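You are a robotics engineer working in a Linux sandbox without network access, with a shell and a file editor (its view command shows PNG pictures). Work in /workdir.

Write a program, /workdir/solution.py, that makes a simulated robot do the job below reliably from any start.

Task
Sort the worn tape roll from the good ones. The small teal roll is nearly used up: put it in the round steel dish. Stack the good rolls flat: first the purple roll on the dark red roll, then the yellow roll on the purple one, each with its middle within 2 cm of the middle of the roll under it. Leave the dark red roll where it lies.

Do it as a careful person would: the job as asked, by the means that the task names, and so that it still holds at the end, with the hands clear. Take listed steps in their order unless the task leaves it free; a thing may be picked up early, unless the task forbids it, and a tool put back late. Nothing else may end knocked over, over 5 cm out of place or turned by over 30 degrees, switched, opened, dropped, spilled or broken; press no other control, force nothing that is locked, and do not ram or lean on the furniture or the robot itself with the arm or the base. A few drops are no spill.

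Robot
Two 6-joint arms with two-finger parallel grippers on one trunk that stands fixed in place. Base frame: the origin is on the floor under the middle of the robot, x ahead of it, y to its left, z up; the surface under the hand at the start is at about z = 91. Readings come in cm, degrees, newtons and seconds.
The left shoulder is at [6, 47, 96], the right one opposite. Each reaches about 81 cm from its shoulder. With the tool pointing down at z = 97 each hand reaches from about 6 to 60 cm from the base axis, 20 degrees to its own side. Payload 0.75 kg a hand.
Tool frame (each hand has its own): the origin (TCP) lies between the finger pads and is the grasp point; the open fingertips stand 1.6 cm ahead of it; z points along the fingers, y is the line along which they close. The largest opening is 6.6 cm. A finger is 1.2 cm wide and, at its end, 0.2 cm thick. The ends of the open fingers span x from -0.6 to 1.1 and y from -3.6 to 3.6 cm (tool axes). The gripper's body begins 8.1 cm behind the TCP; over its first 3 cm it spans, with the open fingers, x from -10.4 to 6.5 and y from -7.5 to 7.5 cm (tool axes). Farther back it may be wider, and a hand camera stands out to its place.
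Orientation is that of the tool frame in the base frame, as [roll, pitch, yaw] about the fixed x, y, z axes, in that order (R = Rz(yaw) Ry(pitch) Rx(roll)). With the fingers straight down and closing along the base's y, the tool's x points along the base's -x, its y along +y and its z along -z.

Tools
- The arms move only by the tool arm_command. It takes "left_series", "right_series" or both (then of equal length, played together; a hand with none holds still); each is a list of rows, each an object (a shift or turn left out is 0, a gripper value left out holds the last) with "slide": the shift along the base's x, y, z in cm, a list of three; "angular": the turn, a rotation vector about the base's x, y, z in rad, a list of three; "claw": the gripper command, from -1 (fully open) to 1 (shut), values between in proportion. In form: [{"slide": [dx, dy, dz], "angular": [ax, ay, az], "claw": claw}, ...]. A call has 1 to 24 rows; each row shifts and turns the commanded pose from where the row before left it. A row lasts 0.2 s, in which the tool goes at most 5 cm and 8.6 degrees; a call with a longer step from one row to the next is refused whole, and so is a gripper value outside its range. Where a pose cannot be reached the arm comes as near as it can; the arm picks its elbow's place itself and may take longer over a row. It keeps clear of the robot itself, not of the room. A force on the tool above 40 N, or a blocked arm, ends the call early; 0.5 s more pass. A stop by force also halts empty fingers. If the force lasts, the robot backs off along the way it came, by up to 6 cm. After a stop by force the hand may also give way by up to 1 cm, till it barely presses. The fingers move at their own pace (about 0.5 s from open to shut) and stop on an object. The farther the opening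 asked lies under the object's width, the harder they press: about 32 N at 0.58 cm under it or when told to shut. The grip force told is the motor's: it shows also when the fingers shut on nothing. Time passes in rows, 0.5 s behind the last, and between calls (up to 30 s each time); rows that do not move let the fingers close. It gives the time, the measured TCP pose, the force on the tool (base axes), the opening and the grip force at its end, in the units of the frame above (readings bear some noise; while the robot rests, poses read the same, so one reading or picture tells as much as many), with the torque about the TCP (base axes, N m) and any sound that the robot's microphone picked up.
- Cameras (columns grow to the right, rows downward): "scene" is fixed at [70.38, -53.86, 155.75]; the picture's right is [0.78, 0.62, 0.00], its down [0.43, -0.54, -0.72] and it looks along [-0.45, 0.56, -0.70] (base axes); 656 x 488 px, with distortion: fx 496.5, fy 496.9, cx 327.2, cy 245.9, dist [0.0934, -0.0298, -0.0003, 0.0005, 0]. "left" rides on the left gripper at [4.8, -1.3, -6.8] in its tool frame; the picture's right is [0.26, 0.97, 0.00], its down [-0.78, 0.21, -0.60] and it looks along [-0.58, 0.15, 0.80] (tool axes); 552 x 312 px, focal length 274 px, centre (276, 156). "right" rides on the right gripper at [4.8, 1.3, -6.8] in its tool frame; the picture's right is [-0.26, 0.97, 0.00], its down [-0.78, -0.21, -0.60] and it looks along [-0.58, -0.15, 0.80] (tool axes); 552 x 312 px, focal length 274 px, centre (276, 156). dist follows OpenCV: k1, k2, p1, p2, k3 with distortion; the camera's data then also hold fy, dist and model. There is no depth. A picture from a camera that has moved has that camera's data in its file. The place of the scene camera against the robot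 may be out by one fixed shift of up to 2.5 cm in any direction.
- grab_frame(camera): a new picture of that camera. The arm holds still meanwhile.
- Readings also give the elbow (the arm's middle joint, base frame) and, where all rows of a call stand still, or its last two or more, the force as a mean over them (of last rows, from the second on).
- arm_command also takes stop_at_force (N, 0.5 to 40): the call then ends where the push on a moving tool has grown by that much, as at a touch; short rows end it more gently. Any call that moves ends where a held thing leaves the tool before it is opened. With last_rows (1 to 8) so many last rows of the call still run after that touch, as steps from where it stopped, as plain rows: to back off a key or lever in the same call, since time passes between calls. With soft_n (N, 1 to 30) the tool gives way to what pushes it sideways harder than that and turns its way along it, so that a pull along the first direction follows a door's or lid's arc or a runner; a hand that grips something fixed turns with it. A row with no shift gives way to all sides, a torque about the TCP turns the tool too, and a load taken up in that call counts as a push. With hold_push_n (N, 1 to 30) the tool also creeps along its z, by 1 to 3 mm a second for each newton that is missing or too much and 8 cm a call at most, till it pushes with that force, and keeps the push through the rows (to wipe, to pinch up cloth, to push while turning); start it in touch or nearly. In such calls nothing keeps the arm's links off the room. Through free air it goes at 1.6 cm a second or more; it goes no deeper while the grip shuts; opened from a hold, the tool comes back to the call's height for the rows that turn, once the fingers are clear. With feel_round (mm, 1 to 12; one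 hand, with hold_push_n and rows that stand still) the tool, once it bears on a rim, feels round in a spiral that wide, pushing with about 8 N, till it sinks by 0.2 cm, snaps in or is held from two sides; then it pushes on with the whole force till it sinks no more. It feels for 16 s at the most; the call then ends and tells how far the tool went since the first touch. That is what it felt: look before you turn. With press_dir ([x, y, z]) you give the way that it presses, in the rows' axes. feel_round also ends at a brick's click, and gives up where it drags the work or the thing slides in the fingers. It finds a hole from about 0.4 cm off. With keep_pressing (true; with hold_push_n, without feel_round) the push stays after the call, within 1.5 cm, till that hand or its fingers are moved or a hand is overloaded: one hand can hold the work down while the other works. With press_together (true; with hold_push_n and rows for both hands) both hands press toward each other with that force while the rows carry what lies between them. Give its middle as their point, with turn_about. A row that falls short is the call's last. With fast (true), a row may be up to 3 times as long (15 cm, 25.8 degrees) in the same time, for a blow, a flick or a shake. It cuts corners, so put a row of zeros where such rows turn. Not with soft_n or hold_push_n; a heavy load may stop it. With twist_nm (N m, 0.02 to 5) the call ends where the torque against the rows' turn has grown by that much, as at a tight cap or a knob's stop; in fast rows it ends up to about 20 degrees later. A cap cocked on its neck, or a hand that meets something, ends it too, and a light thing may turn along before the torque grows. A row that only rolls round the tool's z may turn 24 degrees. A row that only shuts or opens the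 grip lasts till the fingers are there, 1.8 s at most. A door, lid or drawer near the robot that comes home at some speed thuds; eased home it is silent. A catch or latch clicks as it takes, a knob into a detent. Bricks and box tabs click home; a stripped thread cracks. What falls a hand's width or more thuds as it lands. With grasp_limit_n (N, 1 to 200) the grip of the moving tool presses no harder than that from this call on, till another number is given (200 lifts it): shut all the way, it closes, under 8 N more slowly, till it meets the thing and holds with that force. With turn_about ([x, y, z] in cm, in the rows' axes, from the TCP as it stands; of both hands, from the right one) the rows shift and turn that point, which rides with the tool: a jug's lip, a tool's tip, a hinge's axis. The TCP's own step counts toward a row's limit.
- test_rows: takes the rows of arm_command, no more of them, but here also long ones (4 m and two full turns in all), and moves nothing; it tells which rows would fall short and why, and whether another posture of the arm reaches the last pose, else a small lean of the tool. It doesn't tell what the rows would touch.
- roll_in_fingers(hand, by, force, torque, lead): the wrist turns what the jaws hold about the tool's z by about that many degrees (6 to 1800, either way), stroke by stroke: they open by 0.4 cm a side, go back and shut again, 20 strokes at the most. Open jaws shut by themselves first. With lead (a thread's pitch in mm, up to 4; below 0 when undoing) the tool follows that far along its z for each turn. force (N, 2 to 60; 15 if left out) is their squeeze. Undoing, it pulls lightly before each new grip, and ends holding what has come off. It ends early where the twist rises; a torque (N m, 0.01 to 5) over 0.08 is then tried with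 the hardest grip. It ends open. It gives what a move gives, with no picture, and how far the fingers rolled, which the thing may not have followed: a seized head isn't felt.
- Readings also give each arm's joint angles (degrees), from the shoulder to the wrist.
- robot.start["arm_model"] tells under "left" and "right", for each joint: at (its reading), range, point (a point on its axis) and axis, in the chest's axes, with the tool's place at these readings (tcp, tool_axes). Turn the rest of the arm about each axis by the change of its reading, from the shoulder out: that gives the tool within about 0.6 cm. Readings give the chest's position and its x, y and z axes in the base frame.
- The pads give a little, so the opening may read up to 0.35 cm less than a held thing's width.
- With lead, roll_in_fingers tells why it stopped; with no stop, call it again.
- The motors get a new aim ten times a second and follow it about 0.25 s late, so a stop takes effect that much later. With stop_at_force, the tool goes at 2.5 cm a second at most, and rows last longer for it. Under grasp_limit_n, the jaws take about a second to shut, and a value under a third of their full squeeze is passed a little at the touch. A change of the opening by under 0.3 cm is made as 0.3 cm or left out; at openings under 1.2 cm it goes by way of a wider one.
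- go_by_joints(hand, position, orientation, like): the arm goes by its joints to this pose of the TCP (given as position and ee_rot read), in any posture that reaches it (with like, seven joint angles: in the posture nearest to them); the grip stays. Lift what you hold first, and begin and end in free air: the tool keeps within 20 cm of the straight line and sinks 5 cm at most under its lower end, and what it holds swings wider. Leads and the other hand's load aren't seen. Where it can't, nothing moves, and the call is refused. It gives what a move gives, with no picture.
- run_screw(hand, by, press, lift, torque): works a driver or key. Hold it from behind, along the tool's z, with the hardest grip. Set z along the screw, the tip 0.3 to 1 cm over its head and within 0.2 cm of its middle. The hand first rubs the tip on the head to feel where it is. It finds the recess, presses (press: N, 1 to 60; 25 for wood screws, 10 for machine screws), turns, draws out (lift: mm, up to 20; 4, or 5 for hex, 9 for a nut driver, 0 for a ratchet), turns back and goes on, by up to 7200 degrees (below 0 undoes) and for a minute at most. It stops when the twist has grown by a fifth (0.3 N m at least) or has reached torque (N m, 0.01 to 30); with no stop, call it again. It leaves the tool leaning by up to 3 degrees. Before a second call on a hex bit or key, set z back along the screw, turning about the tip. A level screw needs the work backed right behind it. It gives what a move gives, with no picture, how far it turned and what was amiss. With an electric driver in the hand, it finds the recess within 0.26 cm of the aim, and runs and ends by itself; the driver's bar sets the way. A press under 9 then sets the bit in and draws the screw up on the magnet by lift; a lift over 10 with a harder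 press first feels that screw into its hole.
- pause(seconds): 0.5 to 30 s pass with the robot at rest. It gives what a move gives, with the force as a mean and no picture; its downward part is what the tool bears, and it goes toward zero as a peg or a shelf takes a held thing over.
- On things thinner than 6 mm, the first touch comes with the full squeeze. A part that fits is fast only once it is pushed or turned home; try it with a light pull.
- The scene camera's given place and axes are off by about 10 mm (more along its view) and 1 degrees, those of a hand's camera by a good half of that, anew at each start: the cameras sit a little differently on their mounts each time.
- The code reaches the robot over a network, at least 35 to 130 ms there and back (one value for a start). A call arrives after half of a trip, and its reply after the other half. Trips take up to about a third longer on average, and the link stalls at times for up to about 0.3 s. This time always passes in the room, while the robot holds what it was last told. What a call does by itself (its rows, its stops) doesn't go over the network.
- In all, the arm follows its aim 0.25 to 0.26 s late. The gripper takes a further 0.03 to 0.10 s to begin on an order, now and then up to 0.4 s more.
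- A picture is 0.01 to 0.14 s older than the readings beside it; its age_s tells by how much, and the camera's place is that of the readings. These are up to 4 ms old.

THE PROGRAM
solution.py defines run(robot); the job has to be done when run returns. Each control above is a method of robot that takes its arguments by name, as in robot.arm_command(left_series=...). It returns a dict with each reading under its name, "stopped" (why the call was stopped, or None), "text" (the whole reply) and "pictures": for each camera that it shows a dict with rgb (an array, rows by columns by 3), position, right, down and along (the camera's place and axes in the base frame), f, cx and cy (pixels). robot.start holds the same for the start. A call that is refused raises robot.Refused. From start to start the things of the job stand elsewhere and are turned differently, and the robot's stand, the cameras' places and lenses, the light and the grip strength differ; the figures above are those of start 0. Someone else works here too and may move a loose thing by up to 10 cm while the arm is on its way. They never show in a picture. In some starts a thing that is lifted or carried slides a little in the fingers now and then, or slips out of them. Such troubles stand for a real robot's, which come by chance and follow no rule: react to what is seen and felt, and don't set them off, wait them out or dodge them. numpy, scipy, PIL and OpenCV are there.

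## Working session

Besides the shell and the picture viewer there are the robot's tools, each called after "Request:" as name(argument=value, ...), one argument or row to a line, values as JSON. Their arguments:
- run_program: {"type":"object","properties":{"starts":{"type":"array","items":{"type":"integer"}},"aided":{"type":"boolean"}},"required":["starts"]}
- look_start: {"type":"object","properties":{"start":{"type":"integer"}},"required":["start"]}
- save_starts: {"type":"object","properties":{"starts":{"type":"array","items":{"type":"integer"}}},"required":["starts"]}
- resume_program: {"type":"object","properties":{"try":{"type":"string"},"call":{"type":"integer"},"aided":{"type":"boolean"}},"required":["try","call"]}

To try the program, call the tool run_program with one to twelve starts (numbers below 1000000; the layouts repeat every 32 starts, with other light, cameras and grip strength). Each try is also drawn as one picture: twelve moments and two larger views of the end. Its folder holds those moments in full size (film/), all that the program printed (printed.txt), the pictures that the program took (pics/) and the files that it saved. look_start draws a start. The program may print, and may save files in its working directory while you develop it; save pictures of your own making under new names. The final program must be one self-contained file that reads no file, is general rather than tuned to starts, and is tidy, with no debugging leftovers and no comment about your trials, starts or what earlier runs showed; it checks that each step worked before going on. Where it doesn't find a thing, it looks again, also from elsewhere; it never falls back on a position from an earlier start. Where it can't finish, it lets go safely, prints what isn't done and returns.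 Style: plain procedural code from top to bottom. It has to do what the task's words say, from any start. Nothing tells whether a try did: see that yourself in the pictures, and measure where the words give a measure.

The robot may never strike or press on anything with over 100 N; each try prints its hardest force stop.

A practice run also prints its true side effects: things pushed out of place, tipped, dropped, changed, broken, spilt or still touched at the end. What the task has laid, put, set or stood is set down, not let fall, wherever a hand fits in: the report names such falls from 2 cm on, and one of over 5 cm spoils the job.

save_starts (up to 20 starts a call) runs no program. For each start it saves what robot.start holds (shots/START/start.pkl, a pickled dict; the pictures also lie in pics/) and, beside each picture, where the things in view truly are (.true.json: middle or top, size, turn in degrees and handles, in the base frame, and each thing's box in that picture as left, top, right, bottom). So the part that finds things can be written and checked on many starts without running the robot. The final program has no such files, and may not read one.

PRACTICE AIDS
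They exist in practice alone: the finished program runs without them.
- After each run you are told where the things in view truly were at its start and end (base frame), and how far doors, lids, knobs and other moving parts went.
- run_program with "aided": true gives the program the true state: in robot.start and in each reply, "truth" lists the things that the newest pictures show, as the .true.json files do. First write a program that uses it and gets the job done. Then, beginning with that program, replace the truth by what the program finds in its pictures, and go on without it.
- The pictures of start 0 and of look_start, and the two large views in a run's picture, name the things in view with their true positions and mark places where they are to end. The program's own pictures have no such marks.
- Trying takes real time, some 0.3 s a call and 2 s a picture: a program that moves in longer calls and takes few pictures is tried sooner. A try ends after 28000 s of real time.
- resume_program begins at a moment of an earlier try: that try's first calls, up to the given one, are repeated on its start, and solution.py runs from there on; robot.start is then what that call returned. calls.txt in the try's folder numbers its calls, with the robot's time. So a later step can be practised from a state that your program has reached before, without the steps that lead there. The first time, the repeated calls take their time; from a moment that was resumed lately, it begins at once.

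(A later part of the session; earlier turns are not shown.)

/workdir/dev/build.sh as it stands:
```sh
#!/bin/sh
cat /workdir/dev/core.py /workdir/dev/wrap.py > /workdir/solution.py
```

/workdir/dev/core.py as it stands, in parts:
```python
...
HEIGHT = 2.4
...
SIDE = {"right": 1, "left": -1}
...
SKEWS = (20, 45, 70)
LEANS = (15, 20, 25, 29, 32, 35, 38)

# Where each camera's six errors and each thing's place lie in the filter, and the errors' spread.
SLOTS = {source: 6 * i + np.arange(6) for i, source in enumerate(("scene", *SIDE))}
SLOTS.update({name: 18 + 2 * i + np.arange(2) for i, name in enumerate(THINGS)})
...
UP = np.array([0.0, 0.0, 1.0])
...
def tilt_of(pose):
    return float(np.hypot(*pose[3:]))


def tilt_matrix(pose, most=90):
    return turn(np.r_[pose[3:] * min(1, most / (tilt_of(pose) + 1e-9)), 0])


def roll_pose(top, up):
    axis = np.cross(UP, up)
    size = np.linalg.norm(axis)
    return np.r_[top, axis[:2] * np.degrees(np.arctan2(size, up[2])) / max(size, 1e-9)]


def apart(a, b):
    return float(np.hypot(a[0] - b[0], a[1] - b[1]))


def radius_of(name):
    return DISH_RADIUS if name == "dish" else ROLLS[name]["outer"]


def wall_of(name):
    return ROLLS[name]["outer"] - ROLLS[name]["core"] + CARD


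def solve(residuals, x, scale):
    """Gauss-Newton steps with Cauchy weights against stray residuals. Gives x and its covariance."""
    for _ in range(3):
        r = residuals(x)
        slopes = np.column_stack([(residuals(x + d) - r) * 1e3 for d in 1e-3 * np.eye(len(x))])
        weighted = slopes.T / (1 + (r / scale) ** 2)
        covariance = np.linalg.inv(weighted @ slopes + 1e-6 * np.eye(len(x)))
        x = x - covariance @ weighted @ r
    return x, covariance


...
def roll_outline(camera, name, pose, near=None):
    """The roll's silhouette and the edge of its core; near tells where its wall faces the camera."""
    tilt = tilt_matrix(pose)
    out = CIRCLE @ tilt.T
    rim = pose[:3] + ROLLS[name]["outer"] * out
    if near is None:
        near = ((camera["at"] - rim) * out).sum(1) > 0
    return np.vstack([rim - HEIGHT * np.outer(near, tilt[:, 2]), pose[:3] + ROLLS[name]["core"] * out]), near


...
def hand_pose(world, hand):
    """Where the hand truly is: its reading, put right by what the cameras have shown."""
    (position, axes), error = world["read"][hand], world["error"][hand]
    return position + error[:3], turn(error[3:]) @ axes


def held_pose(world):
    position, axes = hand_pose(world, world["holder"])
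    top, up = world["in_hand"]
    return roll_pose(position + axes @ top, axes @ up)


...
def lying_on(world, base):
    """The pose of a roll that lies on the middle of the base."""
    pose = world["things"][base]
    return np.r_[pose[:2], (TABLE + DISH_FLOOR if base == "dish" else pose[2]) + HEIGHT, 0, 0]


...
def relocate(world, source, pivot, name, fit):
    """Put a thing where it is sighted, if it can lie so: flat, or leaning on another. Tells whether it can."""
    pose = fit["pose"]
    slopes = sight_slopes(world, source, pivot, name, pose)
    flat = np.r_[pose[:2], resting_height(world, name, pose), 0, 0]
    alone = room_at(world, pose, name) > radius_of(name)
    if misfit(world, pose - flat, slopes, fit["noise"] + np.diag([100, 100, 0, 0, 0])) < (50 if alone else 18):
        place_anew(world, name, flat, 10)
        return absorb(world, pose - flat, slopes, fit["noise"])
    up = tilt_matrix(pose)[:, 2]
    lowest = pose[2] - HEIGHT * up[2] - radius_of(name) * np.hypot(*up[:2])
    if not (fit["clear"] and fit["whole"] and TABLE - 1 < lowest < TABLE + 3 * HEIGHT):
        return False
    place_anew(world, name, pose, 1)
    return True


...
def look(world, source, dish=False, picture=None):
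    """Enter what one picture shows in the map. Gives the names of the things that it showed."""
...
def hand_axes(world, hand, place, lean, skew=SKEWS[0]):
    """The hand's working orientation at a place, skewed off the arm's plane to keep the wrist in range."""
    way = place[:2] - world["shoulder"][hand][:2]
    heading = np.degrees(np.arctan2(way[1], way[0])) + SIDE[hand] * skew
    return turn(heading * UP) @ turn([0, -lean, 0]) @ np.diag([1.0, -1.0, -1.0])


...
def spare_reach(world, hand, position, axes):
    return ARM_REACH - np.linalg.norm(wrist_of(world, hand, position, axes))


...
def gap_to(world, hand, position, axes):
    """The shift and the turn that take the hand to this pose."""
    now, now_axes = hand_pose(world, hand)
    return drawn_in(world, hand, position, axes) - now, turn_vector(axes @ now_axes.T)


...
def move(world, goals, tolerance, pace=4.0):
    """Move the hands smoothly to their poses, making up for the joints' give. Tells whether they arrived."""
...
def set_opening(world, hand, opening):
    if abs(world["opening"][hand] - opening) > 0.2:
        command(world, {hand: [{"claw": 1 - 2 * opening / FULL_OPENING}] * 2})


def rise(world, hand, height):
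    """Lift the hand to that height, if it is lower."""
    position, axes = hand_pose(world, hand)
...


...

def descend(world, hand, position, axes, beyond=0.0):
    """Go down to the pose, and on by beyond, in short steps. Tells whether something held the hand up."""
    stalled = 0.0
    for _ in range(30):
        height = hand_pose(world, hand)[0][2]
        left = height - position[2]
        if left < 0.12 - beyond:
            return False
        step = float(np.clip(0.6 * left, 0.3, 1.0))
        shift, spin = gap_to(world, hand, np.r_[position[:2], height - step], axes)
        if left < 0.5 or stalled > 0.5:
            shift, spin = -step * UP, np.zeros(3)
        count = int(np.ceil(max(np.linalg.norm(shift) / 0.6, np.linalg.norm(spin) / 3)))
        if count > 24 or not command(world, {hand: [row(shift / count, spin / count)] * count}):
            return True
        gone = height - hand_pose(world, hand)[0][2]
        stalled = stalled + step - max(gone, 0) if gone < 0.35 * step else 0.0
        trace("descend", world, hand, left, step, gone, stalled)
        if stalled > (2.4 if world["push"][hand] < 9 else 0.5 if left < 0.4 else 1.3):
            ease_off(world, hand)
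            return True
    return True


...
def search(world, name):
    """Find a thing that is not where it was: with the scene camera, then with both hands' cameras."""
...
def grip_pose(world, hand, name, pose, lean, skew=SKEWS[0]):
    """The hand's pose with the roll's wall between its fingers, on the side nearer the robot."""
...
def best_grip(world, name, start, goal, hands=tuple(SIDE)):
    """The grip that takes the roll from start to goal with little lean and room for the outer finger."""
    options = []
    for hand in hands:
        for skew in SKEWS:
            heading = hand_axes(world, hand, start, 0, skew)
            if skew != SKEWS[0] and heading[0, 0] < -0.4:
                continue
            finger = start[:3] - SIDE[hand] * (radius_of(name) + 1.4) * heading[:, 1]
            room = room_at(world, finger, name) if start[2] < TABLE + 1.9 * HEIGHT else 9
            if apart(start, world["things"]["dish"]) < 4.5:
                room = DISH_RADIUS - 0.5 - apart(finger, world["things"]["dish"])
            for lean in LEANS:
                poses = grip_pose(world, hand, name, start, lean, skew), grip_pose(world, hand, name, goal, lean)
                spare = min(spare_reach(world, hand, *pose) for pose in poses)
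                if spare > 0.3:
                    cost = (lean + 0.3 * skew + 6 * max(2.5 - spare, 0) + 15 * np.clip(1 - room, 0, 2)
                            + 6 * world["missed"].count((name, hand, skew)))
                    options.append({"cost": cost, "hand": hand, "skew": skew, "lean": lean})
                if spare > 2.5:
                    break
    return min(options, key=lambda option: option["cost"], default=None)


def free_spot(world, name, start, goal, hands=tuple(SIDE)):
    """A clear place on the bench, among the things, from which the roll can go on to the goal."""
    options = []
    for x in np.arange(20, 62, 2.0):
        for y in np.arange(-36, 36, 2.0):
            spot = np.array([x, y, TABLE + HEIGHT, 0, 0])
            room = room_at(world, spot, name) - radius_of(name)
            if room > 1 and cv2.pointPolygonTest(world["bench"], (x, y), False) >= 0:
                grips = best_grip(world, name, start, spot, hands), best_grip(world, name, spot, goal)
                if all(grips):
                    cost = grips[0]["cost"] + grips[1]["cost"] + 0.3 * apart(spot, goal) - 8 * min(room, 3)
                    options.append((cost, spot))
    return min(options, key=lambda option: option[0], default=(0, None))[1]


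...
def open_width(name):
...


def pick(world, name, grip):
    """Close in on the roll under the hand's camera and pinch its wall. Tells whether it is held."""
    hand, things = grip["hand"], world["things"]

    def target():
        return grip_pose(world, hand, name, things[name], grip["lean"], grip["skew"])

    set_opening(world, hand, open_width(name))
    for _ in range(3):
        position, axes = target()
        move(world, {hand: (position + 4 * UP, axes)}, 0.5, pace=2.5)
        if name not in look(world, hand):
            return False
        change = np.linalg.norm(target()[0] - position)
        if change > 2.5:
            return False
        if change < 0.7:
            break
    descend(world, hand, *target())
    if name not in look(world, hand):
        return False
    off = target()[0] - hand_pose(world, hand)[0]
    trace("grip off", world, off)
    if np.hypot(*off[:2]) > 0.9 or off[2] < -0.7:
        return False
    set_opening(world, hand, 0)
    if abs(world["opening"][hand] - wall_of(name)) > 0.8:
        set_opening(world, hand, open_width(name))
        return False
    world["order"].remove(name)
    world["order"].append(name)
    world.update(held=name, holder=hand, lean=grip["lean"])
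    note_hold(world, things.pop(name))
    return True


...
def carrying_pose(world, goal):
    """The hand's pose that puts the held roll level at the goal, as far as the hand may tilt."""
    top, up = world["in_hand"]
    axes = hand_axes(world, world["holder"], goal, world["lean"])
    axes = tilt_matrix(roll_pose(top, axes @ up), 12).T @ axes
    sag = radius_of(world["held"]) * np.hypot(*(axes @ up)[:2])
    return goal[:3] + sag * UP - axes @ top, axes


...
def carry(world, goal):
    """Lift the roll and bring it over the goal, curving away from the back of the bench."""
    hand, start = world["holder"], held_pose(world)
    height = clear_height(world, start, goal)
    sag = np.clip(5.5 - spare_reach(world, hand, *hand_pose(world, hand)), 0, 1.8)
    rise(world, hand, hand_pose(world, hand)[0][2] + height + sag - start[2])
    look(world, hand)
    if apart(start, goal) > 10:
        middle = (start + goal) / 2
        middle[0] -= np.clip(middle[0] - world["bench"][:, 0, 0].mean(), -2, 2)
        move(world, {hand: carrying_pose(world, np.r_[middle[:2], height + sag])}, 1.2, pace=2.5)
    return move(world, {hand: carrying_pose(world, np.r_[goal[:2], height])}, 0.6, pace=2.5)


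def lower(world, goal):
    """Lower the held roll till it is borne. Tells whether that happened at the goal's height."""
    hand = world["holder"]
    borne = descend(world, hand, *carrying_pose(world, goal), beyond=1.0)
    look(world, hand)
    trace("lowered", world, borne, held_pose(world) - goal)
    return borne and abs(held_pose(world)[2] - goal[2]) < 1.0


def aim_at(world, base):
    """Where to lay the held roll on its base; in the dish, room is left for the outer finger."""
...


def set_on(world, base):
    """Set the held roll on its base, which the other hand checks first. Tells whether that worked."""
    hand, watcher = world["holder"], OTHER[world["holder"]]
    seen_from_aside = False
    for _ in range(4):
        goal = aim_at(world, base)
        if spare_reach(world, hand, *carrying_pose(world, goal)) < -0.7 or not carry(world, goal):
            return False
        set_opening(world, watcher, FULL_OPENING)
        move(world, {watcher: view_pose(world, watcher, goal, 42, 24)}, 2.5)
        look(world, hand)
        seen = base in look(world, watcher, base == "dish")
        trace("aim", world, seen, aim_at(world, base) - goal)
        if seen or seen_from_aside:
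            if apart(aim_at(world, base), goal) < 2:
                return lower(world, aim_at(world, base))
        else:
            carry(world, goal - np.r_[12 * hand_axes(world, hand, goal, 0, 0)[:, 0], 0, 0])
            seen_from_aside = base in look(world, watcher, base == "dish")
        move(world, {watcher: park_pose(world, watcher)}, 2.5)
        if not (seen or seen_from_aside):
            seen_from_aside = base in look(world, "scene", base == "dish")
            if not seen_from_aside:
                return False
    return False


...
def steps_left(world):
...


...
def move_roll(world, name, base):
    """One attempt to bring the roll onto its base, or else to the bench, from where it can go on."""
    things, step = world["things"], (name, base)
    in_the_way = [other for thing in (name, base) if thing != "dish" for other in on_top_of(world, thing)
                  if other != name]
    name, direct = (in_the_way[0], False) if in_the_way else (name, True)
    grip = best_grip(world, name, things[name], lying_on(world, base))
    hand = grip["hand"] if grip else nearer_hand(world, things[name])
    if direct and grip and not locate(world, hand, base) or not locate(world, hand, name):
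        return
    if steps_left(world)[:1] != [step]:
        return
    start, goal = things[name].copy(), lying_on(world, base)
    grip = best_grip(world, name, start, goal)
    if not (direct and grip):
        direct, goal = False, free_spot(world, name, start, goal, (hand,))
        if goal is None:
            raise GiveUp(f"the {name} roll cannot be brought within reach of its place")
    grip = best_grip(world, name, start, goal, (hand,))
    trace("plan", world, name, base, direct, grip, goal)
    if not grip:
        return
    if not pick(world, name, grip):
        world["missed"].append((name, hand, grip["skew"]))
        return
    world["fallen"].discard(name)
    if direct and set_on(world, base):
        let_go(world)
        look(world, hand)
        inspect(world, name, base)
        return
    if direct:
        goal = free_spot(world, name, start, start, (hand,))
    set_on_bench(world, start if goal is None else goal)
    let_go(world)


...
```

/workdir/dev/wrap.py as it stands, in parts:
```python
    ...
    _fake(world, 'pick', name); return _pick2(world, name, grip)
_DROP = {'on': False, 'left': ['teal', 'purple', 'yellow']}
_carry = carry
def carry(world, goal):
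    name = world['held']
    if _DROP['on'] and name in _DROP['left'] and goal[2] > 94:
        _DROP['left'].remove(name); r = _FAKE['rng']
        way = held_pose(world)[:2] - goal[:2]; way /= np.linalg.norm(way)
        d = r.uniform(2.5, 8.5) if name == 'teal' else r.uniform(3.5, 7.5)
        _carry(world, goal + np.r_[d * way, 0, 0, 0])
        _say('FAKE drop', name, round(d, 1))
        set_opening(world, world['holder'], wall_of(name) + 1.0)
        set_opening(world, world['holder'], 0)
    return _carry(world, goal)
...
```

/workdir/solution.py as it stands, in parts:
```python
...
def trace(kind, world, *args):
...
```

```bash
cd /workdir && cut -c1-300 runs/015_start109/trace.txt | sed -n '18,200p'
```

```text
      descend 4.8>0.25f3 4.6>0.43f5 4.2>0.50f6 3.7>1.10f5 2.6>1.01f6 1.5>0.91f6 0.6>0.37f6 0.3>0.26f8 0.0>-0.02f14 0.0>0.03f17 -0.6>-0.01f3 -0.2>-0.01f2 -0.2>-0.01f-1 -0.2>-0.02f-4 -0.2>-0.09f-6
49s #41 p8 left e[-0.2 0.4 0.2 -0.1 -0.2 0.9] teal* 58/2 x (47.1,27.1,94.9;1,1) d(-0.2,0.4,0.0)
49s #41 lowered True [-0.2 0.3 0.1 0.9 1.0] open [6.6, 1.39]
49s #41 let go teal open [6.6, 1.39]
53s #45 p9 left e[-0.2 0.4 0.1 -0.5 -0.3 0.8] teal 62/0 x0 (47.1,27.3,94.8|0.1,2,0) d(-0.2,0.5,0.0)
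58s #48 p10 right e[-0.1 -0.0 0.1 -0.1 2.1 0.7] teal 86/23 x0 (47.2,27.3,94.8|0.2,-0,1) d(-0.1,0.5,0.0)  dish 67/0 x0 (46.8,26.3,95.2|0.0,0,0) d(-0.2,0.6,0.0)
64s #51 p11 left e[-0.1 0.6 0.2 -0.8 -0.1 1.6] teal 98/18 x0 (47.1,27.2,94.8|-0.0,-1,-1) d(-0.2,0.4,0.0)  purple 81/1 x2 (44.1,-3.8,93.4|-1.9,-0,1) d(-0.0,0.4,0.0)  dish 67/0 x0 (46.7,26.1,95.2|0.0,0,0) d(-0.3,0.4,0.0)
67s #53 p12 left e[-0.2 0.6 0.3 -1.6 -0.4 1.2] purple 64/17 x0 (44.2,-3.8,93.4|-0.4,1,1) d(0.1,0.4,0.0)  red 132/0 x0 (55.0,2.5,93.4|-0.1,-0,1) d(-0.0,0.5,0.0)
69s #55 p13 left e[-0.1 0.5 0.2 -2.0 -0.2 0.7] purple 126/0 x0 (44.1,-3.7,93.4|0.2,1,-0) d(0.0,0.5,0.0)  red 29/3 x36,0 (55.0,2.5,93.4|0.6,2,0) d(-0.0,0.5,0.0)
69s #55 plan purple red True {cost=41.00 hand=left skew=20 lean=35} [55.0 2.5 95.8 0.0 0.0] open [6.6, 6.59]
75s #60 p14 left e[-0.1 0.5 0.2 -2.0 -0.4 0.6] purple 95/0 x0 (44.1,-3.7,93.4|-0.0,0,0) d(-0.0,0.5,0.0)
      descend 3.7>0.21f6 3.5>1.00f7 2.5>1.09f6 1.4>0.69f6 0.7>0.43f4 0.3>0.20f5
82s #67 p15 left e[-0.0 0.5 0.2 -1.8 -0.6 0.5] purple 67/0 x0 (44.0,-3.7,93.4|-0.0,-0,1) d(-0.1,0.5,0.0)
82s #67 grip off [-0.1 -0.1 -0.0] open [6.6, 4.39]
83s #68 pick purple True open [6.6, 1.76]
88s #72 p16 left e[-0.0 0.5 0.2 -1.8 -0.6 0.5] purple* 66/0 x (44.1,-3.9,97.9;-0,-0) d(0.0,0.5,-0.1) T1
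95s #77 p17 left e[-0.0 0.5 0.2 -1.8 -0.6 0.5] purple* 65/0 x (55.0,2.6,97.7;-1,-1) d(-0.1,0.5,-0.1) T1
95s #78 p18 right e[-0.1 0.1 0.4 1.2 0.3 1.7] purple* 82/0 x1 (55.0,2.5,97.7;-1,-1) d(-0.1,0.4,-0.1) T1  yellow 84/1 x1 (52.0,-16.4,93.4|-0.5,1,2) d(-0.1,0.4,0.0)  red 32/3 x0 (55.0,2.3,93.4|-0.1,-0,-1) d(-0.0,0.3,0.0)
95s #78 aim True [0.0 -0.1 0.0 0.0 0.0] open [6.6, 1.76]
      descend 1.9>1.21f-6 0.7>0.42f5 0.2>0.23f6 0.0>0.09f13 -0.1>-0.01f14 -0.6>0.01f-6
101s #85 p19 left e[-0.1 0.4 0.3 -2.2 -0.8 0.4] purple* 61/2 x (54.9,2.3,95.7;-0,-0) d(-0.0,0.3,-0.1)
101s #85 lowered True [-0.1 0.0 -0.1 -0.5 -0.3] open [6.6, 1.75]
101s #85 let go purple open [6.6, 1.75]
105s #88 p20 left e[-0.1 0.4 0.3 -2.0 -0.7 0.4] purple 100/0 x0 (54.9,2.4,95.8|-0.1,-1,-0) d(0.0,0.4,0.0)
108s #90 p21 right e[-0.1 0.0 0.3 1.6 0.4 2.1] purple 142/1 x0 (54.9,2.5,95.8|0.2,-1,-0) d(-0.0,0.5,0.0)  teal 95/6 x0 (47.1,27.1,94.8|0.1,-1,-1) d(-0.2,0.3,0.0)  yellow 97/0 x0 (52.1,-16.4,93.4|0.0,-1,1) d(0.0,0.4,0.0)  red 33/1 x0 (54.9,2.4,93.4|-0.1,-1,-1) d(-0.1,0.4,0.0)
113s #93 p22 left e[-0.1 0.9 0.1 -0.9 -0.1 1.7] purple 144/0 x1 (54.9,2.4,95.8|0.6,-1,-0) d(-0.0,0.4,0.0)  teal 45/0 x1 (47.1,27.0,94.8|0.3,2,-1) d(-0.2,0.2,0.0)  yellow 133/2 x1 (52.1,-16.5,93.4|-0.6,0,1) d(0.0,0.3,0.0)  red 30/1 x0 (54.9,2.3,93.4|-0.2,-0,-0) d(-0.1,0.3,0.0)
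117s #95 p23 right e[-0.1 -0.2 -0.1 -0.7 2.1 2.0] purple 133/2 x2 (54.9,2.4,95.8|0.8,1,-2) d(-0.0,0.4,0.0)  yellow 39/1 x1 (52.1,-16.5,93.4|-0.7,3,-1) d(0.0,0.3,0.0)  red 24/0 x1 (54.9,2.4,93.4|0.2,3,-1) d(-0.1,0.4,0.0)
120s #97 p24 right e[-0.1 -0.2 -0.1 0.4 2.0 2.1] yellow 120/0 x1 (52.1,-16.5,93.4|-0.0,-4,0) d(0.0,0.3,0.0)
120s #97 plan yellow purple True {cost=54.19 hand=right skew=20 lean=38} [54.9 2.4 98.2 0.0 0.0] open [6.6, 6.6]
126s #102 p25 right e[0.1 -0.3 -0.1 0.8 2.3 2.2] yellow 87/0 x1 (52.1,-16.5,93.4|0.1,-1,-1) d(-0.0,0.3,0.0)
      descend 3.8>0.58f5 3.2>0.83f5 2.4>0.99f3 1.4>0.75f6 0.6>0.40f6 0.2>0.31f6
132s #109 p26 right e[0.1 -0.3 -0.2 1.1 2.6 2.2] yellow 83/0 x0 (52.0,-16.4,93.4|0.0,-0,-0) d(-0.1,0.4,0.0)
132s #109 grip off [-0.2 -0.0 0.0] open [4.3, 6.6]
134s #110 pick yellow True open [1.79, 6.6]
137s #113 p27 right e[0.1 -0.3 -0.2 1.1 2.6 2.2] yellow* 77/0 x (52.3,-16.1,99.7;11,-7) d(-0.2,0.2,0.0) T12
144s #118 p28 right e[0.1 -0.3 -0.2 1.1 2.6 2.2] yellow* 78/0 x (52.8,-0.2,99.6;1,-0) d(0.1,0.6,-0.0) T1
144s #119 p29 left e[-0.1 1.0 0.2 -1.1 0.0 1.8] yellow* 93/6 x0 (52.7,-0.2,99.6;0,-0) d(0.0,0.6,0.0) T1  purple 79/2 x0 (54.9,2.5,95.8|0.1,1,-0) d(-0.0,0.5,0.0)  teal 30/0 x1 (47.1,27.1,94.8|-0.2,1,-2) d(-0.2,0.3,0.0)  red 26/0 x1 (54.9,2.4,93.4|-1.3,-1,1) d(-0.1,0.4,0.0)
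144s #119 aim True [0.0 0.0 0.0 0.0 0.0] open [1.48, 6.6]
      descend 1.4>1.08f4 0.3>0.13f2 0.2>0.20f11 -0.0>0.01f12 -0.0>0.01f14 -0.6>-0.12f-9
151s #126 p30 right e[0.1 -0.4 -0.1 0.9 2.7 2.1] yellow* 76/1 x (52.5,0.1,98.3;2,-1) d(-0.0,0.6,0.0) T1
151s #126 lowered True [-2.4 -2.4 0.1 1.8 -0.9] open [1.48, 6.6]
151s #126 let go yellow open [1.48, 6.6]
152s #127 TRUTH yellow moved [52.5, -0.5, 97.1] -> [51.6, -0.9, 96.4] tilt 41
154s #128 TRUTH yellow moved [51.6, -0.9, 96.4] -> [50.6, -1.1, 95.2] tilt 59
156s #130 p31 right e[-0.0 -0.5 -0.3 0.1 3.3 1.8] yellow 92/2 x625,595 (49.8,-0.9,95.8;33,-51) d(-0.8,0.2,-0.6) T59  purple 30/1 x1 (54.9,2.5,95.8|0.3,0,2) d(-0.2,0.4,0.0)
161s #133 p32 left e[-0.2 1.0 0.2 -1.0 -0.2 1.6] yellow 78/59 x754 (49.8,-1.2,95.7;32,-50) d(-0.8,-0.1,-0.7) T59  purple 111/3 x0 (55.0,2.6,95.8|0.1,-0,1) d(-0.1,0.5,0.0)  red 22/0 x1 (54.9,2.4,93.4|-1.0,-2,3) d(-0.1,0.4,0.0)
165s #136 p33 right e[0.1 -0.3 -0.0 2.0 1.1 2.1] yellow 138/1 x436 (48.9,-2.1,94.8;30,-50) d(-1.7,-1.0,-1.6) T59  purple 91/1 x2 (55.0,2.5,95.8|-1.2,-2,2) d(-0.1,0.4,0.0)  teal 95/21 x0 (47.1,27.1,94.8|0.5,0,0) d(-0.2,0.3,0.0)
169s #138 p34 left e[-0.2 0.6 0.4 -1.6 -0.4 1.0] yellow 142/0 x470 (49.7,-0.7,95.3;33,-49) d(-0.9,0.4,-1.1) T59  purple 99/4 x1 (55.0,2.6,95.8|-0.2,-0,1) d(-0.1,0.5,0.0)
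171s #140 p35 left e[-0.2 0.6 0.3 -1.9 -0.4 0.8] yellow 139/1 x654 (49.7,-1.0,95.8;32,-50) d(-0.9,0.1,-0.6) T59  purple 62/0 x0 (55.0,2.6,95.8|0.1,0,0) d(-0.1,0.5,0.0)
171s #140 plan yellow purple True {cost=44.00 hand=left skew=20 lean=38} [55.0 2.6 98.2 0.0 0.0] open [6.59, 6.6]
174s #142 TRUTH purple moved [55.1, 2.1, 94.6] -> [56.2, 2.7, 94.6] tilt 0
174s #142 TRUTH yellow moved [50.6, -1.1, 95.2] -> [51.2, -1.4, 94.9] tilt 48
178s #145 TRUTH purple moved [56.4, 2.8, 94.6] -> [57.2, 3.8, 95.6] tilt 22
178s #145 TRUTH yellow moved [51.4, -1.5, 94.9] -> [51.3, -1.4, 94.3] tilt 33
178s #146 TRUTH purple moved [57.2, 3.8, 95.6] -> [57.8, 4.9, 94.7] tilt 6
178s #146 p36 left e[-0.2 0.6 0.3 -1.9 -0.4 0.8] yellow 81/12 x130,128 (50.6,-1.3,95.1;18,-21) d(-0.5,0.3,-0.3) T23
180s #147 TRUTH purple moved [57.8, 4.9, 94.7] -> [56.3, 9.3, 93.7] tilt 20
184s #151 p37 left e[-0.3 0.5 0.3 -1.9 -0.9 0.7] yellow 98/6 x118 (50.5,-1.4,95.0;19,-21) d(-0.5,0.3,-0.2) T28  red 25/0 x0 (55.0,2.5,93.4|-0.1,-0,1) d(-0.0,0.5,0.0)
      descend 3.6>0.64f3 3.0>0.67f4 2.3>0.30f3 2.0>0.45f6 1.5>0.48f2 1.1>0.12f3 0.9>0.12f8 0.8>0.16f12 -0.6>0.05f4 -0.2>0.08f2 -0.2>0.10f2 -0.2>0.12f-1 -0.2>0.10f-3 -0.2>0.06f-3 -0.2>-0.16f-4
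197s #167 p38 left e[-0.3 0.5 0.3 -1.9 -0.9 0.7] yellow 73/15 x174 (49.6,-0.4,95.1;12,-25) d(-0.7,0.2,-0.1) T27
197s #167 grip off [-0.5 0.7 -0.7] open [6.59, 4.29]
197s #167 pick yellow False open [6.59, 4.29]
204s #172 p39 left e[-0.3 0.6 0.4 -1.8 -1.0 0.5] yellow 133/5 x157 (49.7,-0.6,94.9;13,-26) d(-0.6,0.0,-0.3) T28  purple 74/5 x287,50 (56.3,10.1,94.6;-20,1) d(-0.0,0.8,-0.3) T20  red 70/2 x0 (55.0,2.5,93.4|-0.1,0,0) d(-0.0,0.5,0.0)
206s #174 p40 left e[-0.3 0.5 0.4 -1.8 -0.9 0.3] yellow 118/19 x144 (49.7,-0.4,95.1;14,-27) d(-0.6,0.2,-0.1) T28  red 62/1 x0 (55.0,2.5,93.4|0.0,-0,-0) d(-0.0,0.5,0.0)
206s #175 p41 left e[-0.3 0.5 0.4 -1.6 -0.8 0.3] yellow 118/19 x181 (49.6,-0.4,95.1;14,-27) d(-0.7,0.2,-0.1) T28  red 63/0 x0 (55.0,2.5,93.4|0.0,-1,-0) d(-0.0,0.5,0.0)
206s #175 plan yellow red False {cost=39.37 hand=left skew=20 lean=25} [44.0 8.0 93.4 0.0 0.0] open [6.59, 6.6]
212s #179 p42 left e[-0.4 0.4 0.3 -1.7 -1.0 0.1] yellow 89/20 x128 (49.6,-0.2,95.2;11,-26) d(-0.7,0.4,0.0) T28  red 31/0 x0 (55.0,2.5,93.4|0.0,0,1) d(0.0,0.5,0.0)
      descend 3.7>2.29f5
214s #181 TRUTH yellow moved [50.3, -0.6, 94.0] -> [49.6, -0.1, 93.9] tilt 26
      descend 1.4>1.45f3
214s #182 p43 left e[-0.4 0.4 0.3 -1.7 -1.0 0.1] yellow 64/18 x184 (48.9,0.2,95.0;8,-26) d(-0.7,0.3,-0.1) T26
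214s #182 grip off [-0.5 0.3 -0.1] open [6.59, 4.3]
216s #183 TRUTH yellow moved [49.6, -0.1, 93.9] -> [50.4, -0.8, 94.1] tilt 23
216s #183 pick yellow True open [6.59, 1.76]
220s #187 p44 left e[-0.4 0.4 0.3 -1.7 -1.0 0.1] yellow* 46/9 x (49.8,-0.2,100.5;1,-20) d(-0.7,0.5,-0.0) T18
      descend 5.0>0.54f3 4.5>0.43f-0 4.0>0.22f0 3.8>0.50f6 3.3>0.95f-3 2.4>0.59f6 1.8>1.14f6 0.6>0.31f6 0.3>0.12f8 0.2>0.09f8 0.1>0.08f14 0.0>0.00f17 -0.6>0.00f5 -0.2>0.00f2 -0.2>-0.03f-2 -0.2>-0.06f-3 -0.2>-0.11f-4
240s #207 p45 left e[-0.4 0.4 0.3 -1.7 -1.0 0.1] yellow* 53/0 x (43.8,8.3,93.6;-1,-1) d(-0.4,0.4,0.1) T1
240s #207 lowered True [-0.2 0.3 0.2 -0.9 -1.3] open [6.59, 1.64]
240s #207 let go yellow open [6.59, 1.64]
250s #214 p46 left e[-0.5 0.4 0.5 -1.1 -0.6 -0.0] yellow 123/10 x1 (43.8,8.4,93.4|-0.5,-1,-1) d(-0.4,0.6,0.0)  purple 74/3 x73 (56.2,10.2,94.9;-20,1) d(-0.4,0.8,0.0) T20  red 115/0 x1 (55.1,2.5,93.4|0.1,0,2) d(-0.4,0.5,0.0)
252s #216 p47 left e[-0.5 0.5 0.7 -1.0 -1.3 0.5] yellow 25/29 x7 (43.7,8.4,93.4|-0.4,0,8) d(-0.5,0.6,0.0)  purple 125/0 x55 (56.2,10.2,95.2;-20,-1) d(-0.4,0.8,0.3) T20  red 53/5 x0 (55.1,2.5,93.4|0.3,1,-2) d(-0.4,0.5,0.0)
252s #216 plan purple red True {cost=42.51 hand=left skew=20 lean=35} [55.1 2.5 95.8 0.0 0.0] open [6.59, 6.6]
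258s #221 p48 left e[-0.3 0.7 0.5 -1.0 -0.2 0.9] purple 90/0 x99 (56.0,9.9,95.1;-22,2) d(-0.6,0.5,0.2) T20  red 80/4 x2 (55.0,2.4,93.4|0.2,1,-2) d(-0.5,0.4,0.0)
      descend 3.3>0.53f6 2.7>0.97f6 1.8>0.77f7 1.0>0.82f7 0.2>0.07f10
263s #227 p49 left e[-0.3 0.7 0.4 -1.1 0.3 1.1] purple 75/0 x120 (56.1,10.0,95.0;-20,2) d(-0.5,0.7,0.1) T20  red 44/4 x1 (55.0,2.3,93.4|0.3,1,-2) d(-0.5,0.3,0.0)
263s #227 grip off [0.2 0.1 -0.1] open [6.59, 4.4]
265s #228 TRUTH purple moved [56.6, 9.3, 93.7] -> [56.6, 8.6, 94.1] tilt 23
265s #228 pick purple True open [6.59, 1.71]
269s #232 p50 left e[-0.3 0.8 0.3 -1.3 0.6 1.1] purple* 46/0 x (56.2,9.5,98.1;-23,-5) d(-0.5,1.0,-0.2) T23  red 47/0 x1 (55.0,2.3,93.4|0.3,2,-0) d(-0.4,0.5,0.0)
275s #236 p51 left e[-0.3 0.7 0.3 -1.3 0.5 1.9] purple* 45/2 x (53.8,3.4,97.8;0,0) d(-0.3,0.8,0.0) T1  yellow 37/1 x1 (43.7,8.4,93.4|0.1,-0,1) d(-0.5,0.6,0.0)
275s #237 p52 right e[0.1 -0.2 0.0 2.5 1.8 2.5] purple* 68/2 x1 (53.7,3.3,97.8;0,0) d(-0.4,0.7,-0.0) T1  yellow 107/4 x0 (43.7,8.4,93.4|-0.0,0,0) d(-0.5,0.6,0.0)  red 36/2 x1 (55.0,2.4,93.4|-0.0,-2,-1) d(-0.4,0.6,0.0)
275s #237 aim True [-0.0 0.0 0.0 0.0 0.0] open [6.59, 1.69]
      descend 2.0>0.58f7 1.4>0.97f4 0.5>0.43f14 0.0>0.00f6 0.0>0.00f16 -0.6>-0.01f-6
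282s #244 p53 left e[-0.4 0.6 0.3 -1.1 0.4 1.3] purple* 48/0 x (54.1,3.0,95.8;-0,0) d(-0.4,0.7,-0.1) T1
282s #244 lowered True [-0.9 0.6 -0.0 -0.2 0.1] open [6.59, 1.69]
282s #244 let go purple open [6.59, 1.69]
283s #245 TRUTH purple moved [54.5, 2.3, 94.7] -> [55.2, 2.4, 94.6] tilt 0
286s #248 p54 left e[-0.4 0.5 0.3 -0.7 0.1 1.3] purple 71/0 x1 (54.5,3.4,95.8|0.0,-1,2) d(-0.4,0.8,0.0)  yellow 108/9 x0 (43.7,8.5,93.4|-0.2,-0,-0) d(-0.5,0.7,0.0)
291s #251 p55 right e[-0.0 -0.1 0.1 1.8 1.7 2.1] purple 136/5 x0 (54.6,3.2,95.8|0.1,1,1) d(-0.3,0.6,0.0)  yellow 133/1 x0 (43.9,8.4,93.4|-0.1,0,-0) d(-0.3,0.6,0.0)  teal 89/20 x1 (46.9,27.3,94.8|0.6,1,0) d(-0.4,0.5,0.0)  red 33/4 x0 (55.1,2.3,93.4|-0.2,-1,0) d(-0.3,0.5,0.0)
296s #254 p56 left e[-0.3 0.9 0.4 -0.1 0.1 1.7] purple 139/2 x1 (54.6,3.1,95.8|0.1,-0,0) d(-0.3,0.5,0.0)  yellow 123/5 x1 (43.8,8.3,93.4|-0.4,1,-0) d(-0.4,0.5,0.0)  teal 28/0 x0 (46.9,27.2,94.8|0.5,2,-1) d(-0.4,0.4,0.0)  red 22/1 x0 (55.1,2.2,93.4|0.1,0,-0) d(-0.3,0.4,0.0)
299s #256 p57 left e[-0.4 0.5 0.5 -0.9 -0.2 1.7] purple 132/1 x2 (54.6,3.2,95.8|0.0,1,1) d(-0.3,0.6,0.0)  yellow 120/18 x1 (43.8,8.3,93.4|-0.5,-0,2) d(-0.4,0.5,0.0)
301s #258 p58 left e[-0.4 0.5 0.4 -1.5 -0.5 1.5] yellow 127/0 x1 (43.9,8.3,93.4|0.1,2,2) d(-0.3,0.5,0.0)
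301s #258 plan yellow purple True {cost=47.91 hand=left skew=20 lean=35} [54.6 3.2 98.2 0.0 0.0] open [6.59, 6.59]
306s #262 p59 left e[-0.4 0.6 0.4 -1.7 -0.6 1.4] yellow 93/0 x0 (43.8,8.3,93.4|0.1,0,1) d(-0.4,0.5,0.0)
      descend 4.0>1.09f5 2.9>1.02f7 1.8>1.03f7 0.8>0.51f7 0.3>0.29f7
311s #268 p60 left e[-0.4 0.6 0.3 -1.6 -0.8 1.3] yellow 68/1 x0 (43.8,8.3,93.4|0.1,-0,1) d(-0.4,0.5,0.0)
311s #268 grip off [-0.0 -0.1 0.1] open [6.59, 4.29]
313s #269 pick yellow True open [6.59, 1.77]
316s #272 p61 left e[-0.4 0.6 0.3 -1.6 -0.8 1.3] yellow* 69/0 x (43.8,8.2,100.1;0,-0) d(-0.4,0.5,-0.0) T1
324s #277 p62 left e[-0.4 0.6 0.3 -1.6 -0.8 1.3] yellow* 67/5 x (54.4,3.1,99.5;-1,-1) d(-0.4,0.6,-0.1) T1
324s #278 p63 right e[-0.0 -0.1 0.2 1.7 1.6 2.3] yellow* 82/8 x0 (54.4,3.0,99.6;-1,-1) d(-0.4,0.5,-0.0) T1  purple 28/4 x1 (54.6,3.2,95.8|-0.9,1,2) d(-0.3,0.6,0.0)  red 29/3 x0 (55.1,2.3,93.4|0.2,0,-1) d(-0.3,0.5,0.0)
324s #278 aim True [-0.0 -0.0 0.0 0.0 0.0] open [6.59, 1.76]
      descend 1.3>0.73f-8 0.6>0.29f6 0.3>0.31f12 -0.0>-0.01f14 0.0>-0.01f10 -0.6>-0.06f-8
330s #285 p64 left e[-0.3 0.6 0.4 -1.9 -0.7 1.3] yellow* 66/5 x (54.7,3.4,98.2;-0,-1) d(-0.4,0.6,-0.1) T1
330s #285 lowered True [0.1 0.2 0.0 -0.3 -0.9] open [6.59, 1.74]
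330s #285 let go yellow open [6.59, 1.74]
334s #288 p65 left e[-0.3 0.6 0.3 -1.3 -0.9 1.3] yellow 90/5 x1 (54.9,3.4,98.2|0.0,-2,1) d(-0.2,0.6,0.0)
337s #290 p66 right e[-0.1 -0.1 0.2 1.4 1.2 2.6] yellow 143/1 x0 (54.8,3.4,98.2|0.1,-1,1) d(-0.3,0.6,0.0)  purple 31/3 x1 (54.6,3.2,95.8|-0.7,1,-1) d(-0.3,0.6,0.0)  teal 93/24 x0 (46.8,27.3,94.8|0.4,0,0) d(-0.5,0.5,0.0)  red 30/9 x0 (55.2,2.4,93.4|-0.2,1,-1) d(-0.2,0.6,0.0)
342s #293 p67 left e[-0.4 1.0 0.1 -1.2 -0.1 1.9] yellow 131/10 x2 (54.8,3.3,98.2|0.4,1,-0) d(-0.3,0.5,0.0)  purple 30/0 x0 (54.6,3.1,95.8|-0.1,-0,-0) d(-0.3,0.5,0.0)  teal 50/0 x1 (46.8,27.1,94.8|0.3,1,-1) d(-0.5,0.3,0.0)  red 20/3 x0 (55.2,2.3,93.4|0.0,-0,-0) d(-0.2,0.5,0.0)
346s #295 p68 right e[-0.0 -0.2 0.1 -0.2 1.5 2.3] teal 81/30 x1 (46.8,27.2,94.8|0.8,1,-0) d(-0.5,0.4,0.0)  dish 73/0 x0 (46.6,26.0,95.2|0.0,0,0) d(-0.4,0.3,0.0)
350s #297 p69 left e[-0.3 0.8 0.1 -1.0 0.1 1.4] teal 100/13 x1 (46.8,27.2,94.8|0.1,-2,-1) d(-0.5,0.4,0.0)  dish 65/0 x0 (46.5,26.0,95.2|0.0,0,0) d(-0.5,0.3,0.0)
353s #299 p70 right e[-0.2 -0.2 0.4 1.4 0.5 2.8] yellow 143/1 x1 (54.9,3.3,98.2|-0.7,-3,1) d(-0.2,0.5,0.0)  purple 30/4 x2 (54.7,3.1,95.8|-1.4,1,1) d(-0.2,0.5,0.0)  teal 94/20 x0 (46.8,27.2,94.8|0.3,-0,-0) d(-0.5,0.4,0.0)  red 29/4 x6 (55.2,2.3,93.4|-2.3,-2,4) d(-0.2,0.5,0.0)
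356s #301 p71 left e[-0.4 1.1 0.1 -1.4 -0.1 1.9] yellow 135/6 x1 (54.9,3.3,98.2|-0.0,1,1) d(-0.2,0.5,0.0)  purple 30/2 x0 (54.7,3.1,95.8|-0.1,-0,-0) d(-0.2,0.5,0.0)  teal 38/0 x0 (46.8,27.2,94.8|0.1,2,-1) d(-0.5,0.4,0.0)  red 20/0 x0 (55.2,2.3,93.4|-0.6,-2,1) d(-0.2,0.5,0.0)
359s #302 cpu 29.8
```

```bash
cd /workdir && cp dev/core.py dev/core_v4.py && python3 - <<'E'
p='/workdir/dev/core.py'
s=open(p).read()
def rep(old,new):
    global s
    assert s.count(old)==1,(s.count(old),old)
    s=s.replace(old,new)

rep('''LEANS = (15, 20, 25, 29, 32, 35, 38)
''','''LEANS = (15, 20, 25, 29, 32, 35, 38)
# A roll that leans more steeply than this is laid flat on the bench before it goes to its place.
STEEP = 30
''')
rep('''def solve(residuals, x, scale):''','''def dip_of(name, pose):
    """How far a tilted roll's rim dips below its middle."""
    return radius_of(name) * np.sin(np.radians(tilt_of(pose)))


def solve(residuals, x, scale):''')
rep('''    up = tilt_matrix(pose)[:, 2]
    lowest = pose[2] - HEIGHT * up[2] - radius_of(name) * np.hypot(*up[:2])
''','''    lowest = pose[2] - HEIGHT * tilt_matrix(pose)[2, 2] - dip_of(name, pose)
''')
rep('''def descend(world, hand, position, axes, beyond=0.0):
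    """Go down to the pose, and on by beyond, in short steps. Tells whether something held the hand up."""
''','''def descend(world, hand, position, axes, beyond=0.0, slope=UP):
    """Go down the slope to the pose, and on by beyond, in short steps. Tells whether the hand was held up."""
''')
rep('''        shift, spin = gap_to(world, hand, np.r_[position[:2], height - step], axes)
        if left < 0.5 or stalled > 0.5:
            shift, spin = -step * UP, np.zeros(3)
''','''        shift, spin = gap_to(world, hand, position + (left - step) * slope, axes)
        if left < 0.5 or stalled > 0.5:
            shift, spin = -step * slope, np.zeros(3)
''')
rep('''    tilt = tilt_matrix(pose)
    upright = tilt @ hand_axes(world, hand, pose, 0, skew)
    axes = tilt_matrix(pose, 12) @ hand_axes(world, hand, pose, lean, skew)
    depth = 1.8 - 0.025 * (lean - LEANS[0])
    ahead = 0.55 * depth * np.tan(np.radians(lean + 19))
''','''    upright = tilt_matrix(pose) @ hand_axes(world, hand, pose, 0, skew)
    axes = tilt_matrix(pose, 12) @ hand_axes(world, hand, pose, lean, skew)
    slant = np.clip(np.degrees(np.arcsin(upright[:, 0] @ axes[:, 2])), -45, 45)
    depth = 1.8 - 0.025 * max(abs(slant) - LEANS[0], 0)
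    ahead = 0.55 * depth * np.tan(np.radians(slant + 19))
''')
rep('''    """The grip that takes the roll from start to goal with little lean and room for the outer finger."""
    options = []
''','''    """The grip that takes the roll from start to goal, square to its wall and with room for the outer finger."""
    options, up = [], tilt_matrix(start)[:, 2]
''')
rep('''                if spare > 0.3:
                    cost = (lean + 0.3 * skew + 6 * max(2.5 - spare, 0) + 15 * np.clip(1 - room, 0, 2)
                            + 6 * world["missed"].count((name, hand, skew)))
''','''                if spare > 0.3:
                    _, sideways, slant = np.degrees(np.arccos(np.minimum(np.abs(up @ poses[0][1]), 1)))
                    cost = (max(lean, slant) + 1.5 * (90 - sideways) + 0.3 * skew + 6 * max(2.5 - spare, 0)
                            + 15 * np.clip(1 - room, 0, 2) + 6 * world["missed"].count((name, hand, skew)))
''')
rep('''def free_spot(world, name, start, goal, hands=tuple(SIDE)):
    """A clear place on the bench, among the things, from which the roll can go on to the goal."""
''','''def free_spot(world, hand, name, start, goal):
    """A clear place on the bench, in this hand's reach, from which the roll can go on to the goal."""
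''')
rep('''best_grip(world, name, start, spot, hands), best_grip''','''best_grip(world, name, start, spot, (hand,)), best_grip''')
rep('''    hand, things = grip["hand"], world["things"]

    def target():
        return grip_pose(world, hand, name, things[name], grip["lean"], grip["skew"])

    set_opening(world, hand, open_width(name))
    for _ in range(3):
        position, axes = target()
        move(world, {hand: (position + 4 * UP, axes)}, 0.5, pace=2.5)
''','''    hand, things = grip["hand"], world["things"]
    up = tilt_matrix(things[name], 40)[:, 2]
    slope = up / up[2]

    def target():
        return grip_pose(world, hand, name, things[name], grip["lean"], grip["skew"])

    set_opening(world, hand, open_width(name))
    for _ in range(3):
        position, axes = target()
        move(world, {hand: (position + 4 * slope, axes)}, 0.5, pace=2.5)
''')
rep('''    descend(world, hand, *target())
    if name not in look(world, hand):
        return False
    off = target()[0] - hand_pose(world, hand)[0]
    trace("grip off", world, off)
    if np.hypot(*off[:2]) > 0.9 or off[2] < -0.7:
        return False
    set_opening(world, hand, 0)
    if abs(world["opening"][hand] - wall_of(name)) > 0.8:
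        set_opening(world, hand, open_width(name))
        return False
''','''    descend(world, hand, *target(), slope=slope)
    seen = name in look(world, hand)
    off = target()[0] - hand_pose(world, hand)[0]
    trace("grip off", world, off)
    if seen and np.hypot(*off[:2]) < 0.9 and off[2] > -0.7:
        set_opening(world, hand, 0)
    if abs(world["opening"][hand] - wall_of(name)) > 0.8:
        set_opening(world, hand, open_width(name))
        move(world, {hand: (position + 4 * slope, axes)}, 1.0, pace=1.5)
        return False
''')
rep('''    sag = radius_of(world["held"]) * np.hypot(*(axes @ up)[:2])
    return goal[:3] + sag * UP - axes @ top, axes
''','''    return goal[:3] + dip_of(world["held"], roll_pose(top, axes @ up)) * UP - axes @ top, axes
''')
rep('''    rise(world, hand, hand_pose(world, hand)[0][2] + height + sag - start[2])
''','''    rise(world, hand, hand_pose(world, hand)[0][2] + height + sag + dip_of(world["held"], start) - start[2])
''')
rep('''    """Lower the held roll till it is borne. Tells whether that happened at the goal's height."""
''','''    """Lower the held roll till it is borne. Tells whether it then lies at the goal."""
''')
rep('''    return borne and abs(held_pose(world)[2] - goal[2]) < 1.0
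''','''    return borne and abs(held_pose(world)[2] - goal[2]) < 1.0 and apart(held_pose(world), goal) < 1.4
''')
rep('''        if spare_reach(world, hand, *carrying_pose(world, goal)) < -0.7 or not carry(world, goal):
            return False
''','''        if not carry(world, goal):
            return False
''')
rep('''        if seen or seen_from_aside:
            if apart(aim_at(world, base), goal) < 2:
                return lower(world, aim_at(world, base))
''','''        if seen or seen_from_aside:
            aim = aim_at(world, base)
            if spare_reach(world, hand, *carrying_pose(world, aim)) < -0.7:
                return False
            if apart(aim, goal) < 2:
                return lower(world, aim)
''')
rep('''    name, direct = (in_the_way[0], False) if in_the_way else (name, True)
    grip = best_grip(world, name, things[name], lying_on(world, base))
''','''    name, direct = (in_the_way[0], False) if in_the_way else (name, tilt_of(things[name]) < STEEP)
    grip = best_grip(world, name, things[name], lying_on(world, base) if direct else things[name])
''')
rep('''    if steps_left(world)[:1] != [step]:
        return
''','''    if steps_left(world)[:1] != [step] or direct and tilt_of(things[name]) > STEEP:
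        return
''')
rep('''free_spot(world, name, start, goal, (hand,))
''','''free_spot(world, hand, name, start, goal)
''')
rep('''        goal = free_spot(world, name, start, start, (hand,))
''','''        goal = free_spot(world, hand, name, start, lying_on(world, base))
''')
open(p,'w').write(s)
E
sh dev/build.sh && python3 -m py_compile solution.py && awk 'length>120{print FILENAME": "FNR": "length}' dev/core.py
```

```text
(no output)
```

Request:
run_program(
  starts=[109],
  aided=true,
)

```text
start 109: the program ran to its end; ended at 248 s after 202 calls; force stops 0; side effects: none; picture: runs/016_start109/film.png
truly, at the start (base frame, cm): tape roll middle [39.8, 10.0, 92.2], turned -99.0 degrees; steel parts dish middle [47.0, 25.7, 93.1], turned -73.0 degrees; tape roll middle [44.1, -4.2, 92.2], turned 77.0 degrees; tape roll middle [55.0, 2.0, 92.2], turned -90.0 degrees; tape roll middle [52.1, -16.8, 92.2], turned -81.0 degrees; 19 mm wrench middle [46.7, -24.6, 91.4], turned -46.0 degrees; 13 mm wrench middle [42.7, -28.9, 91.4], turned -68.0 degrees
truly, at the end (base frame, cm): tape roll middle [47.3, 26.9, 93.6], turned -77.0 degrees; steel parts dish middle [47.0, 25.7, 93.1], turned -73.0 degrees; tape roll middle [55.0, 2.0, 94.6], turned 88.0 degrees; tape roll middle [55.0, 2.0, 92.2], turned -90.0 degrees; tape roll middle [55.1, 1.9, 97.0], turned -53.0 degrees; 13 mm wrench middle [42.7, -28.9, 91.4], turned -68.0 degrees; work lamp middle [49.3, -50.8, 96.4], turned -66.0 degrees; 19 mm wrench middle [46.7, -24.6, 91.4], turned -46.0 degrees; tool box lid middle [72.7, -28.6, 101.1], turned to -0.0 degrees (shut 0.0, open 105.0); tester lead middle [34.4, -65.2, 80.6]; tool box middle [72.8, -28.5, 95.6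], turned -68.0 degrees
truly, parts that move: tool box lid turns from 0 (shut) to 105 (open) degrees: -0 at the start, -0 to -0 on the way, -0 at the end; drill bit case lid turns from 0 (shut) to 105 (open) degrees: -0 at the start, -0 to -0 on the way, -0 at the end; second drawer slides from 0 (shut) to 420 (open) mm: 0 at the start, 0 to 0 on the way, 0 at the end; first drawer slides from 0 (shut) to 420 (open) mm: 0 at the start, 0 to 0 on the way, 0 at the end
picks 4 searches 0 moved 0 stops 0 notes 0
```

```bash
cd /workdir && python3 - <<'E'
p='/workdir/dev/wrap.py'
s=open(p).read()
s=s.replace("_DROP = {'on': False","_DROP = {'on': True")
s=s.replace("d = r.uniform(2.5, 8.5) if name == 'teal' else r.uniform(3.5, 7.5)","d = r.uniform(7.0, 9.5) if name == 'teal' else r.uniform(4.5, 7.0)")
s=s.replace("wall_of(name) + 1.0)","wall_of(name) + 2.5)")
open(p,'w').write(s)
E
sh dev/build.sh; cat > dev/brief.py <<'E'
import sys,re,glob
for d in sorted(glob.glob('/workdir/runs/'+sys.argv[1]+'*/')):
    print('==',d.split('/')[-2])
    for l in open(d+'trace.txt'):
        l=l.rstrip()
        if re.search(r'FAKE|TRUTH|STOP|NOTE|search|False|Traceback|Error| pick | plan ',l): print('  ',re.sub(r' open \[.*','',l)[:150])
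E
```

```text
(no output)
```

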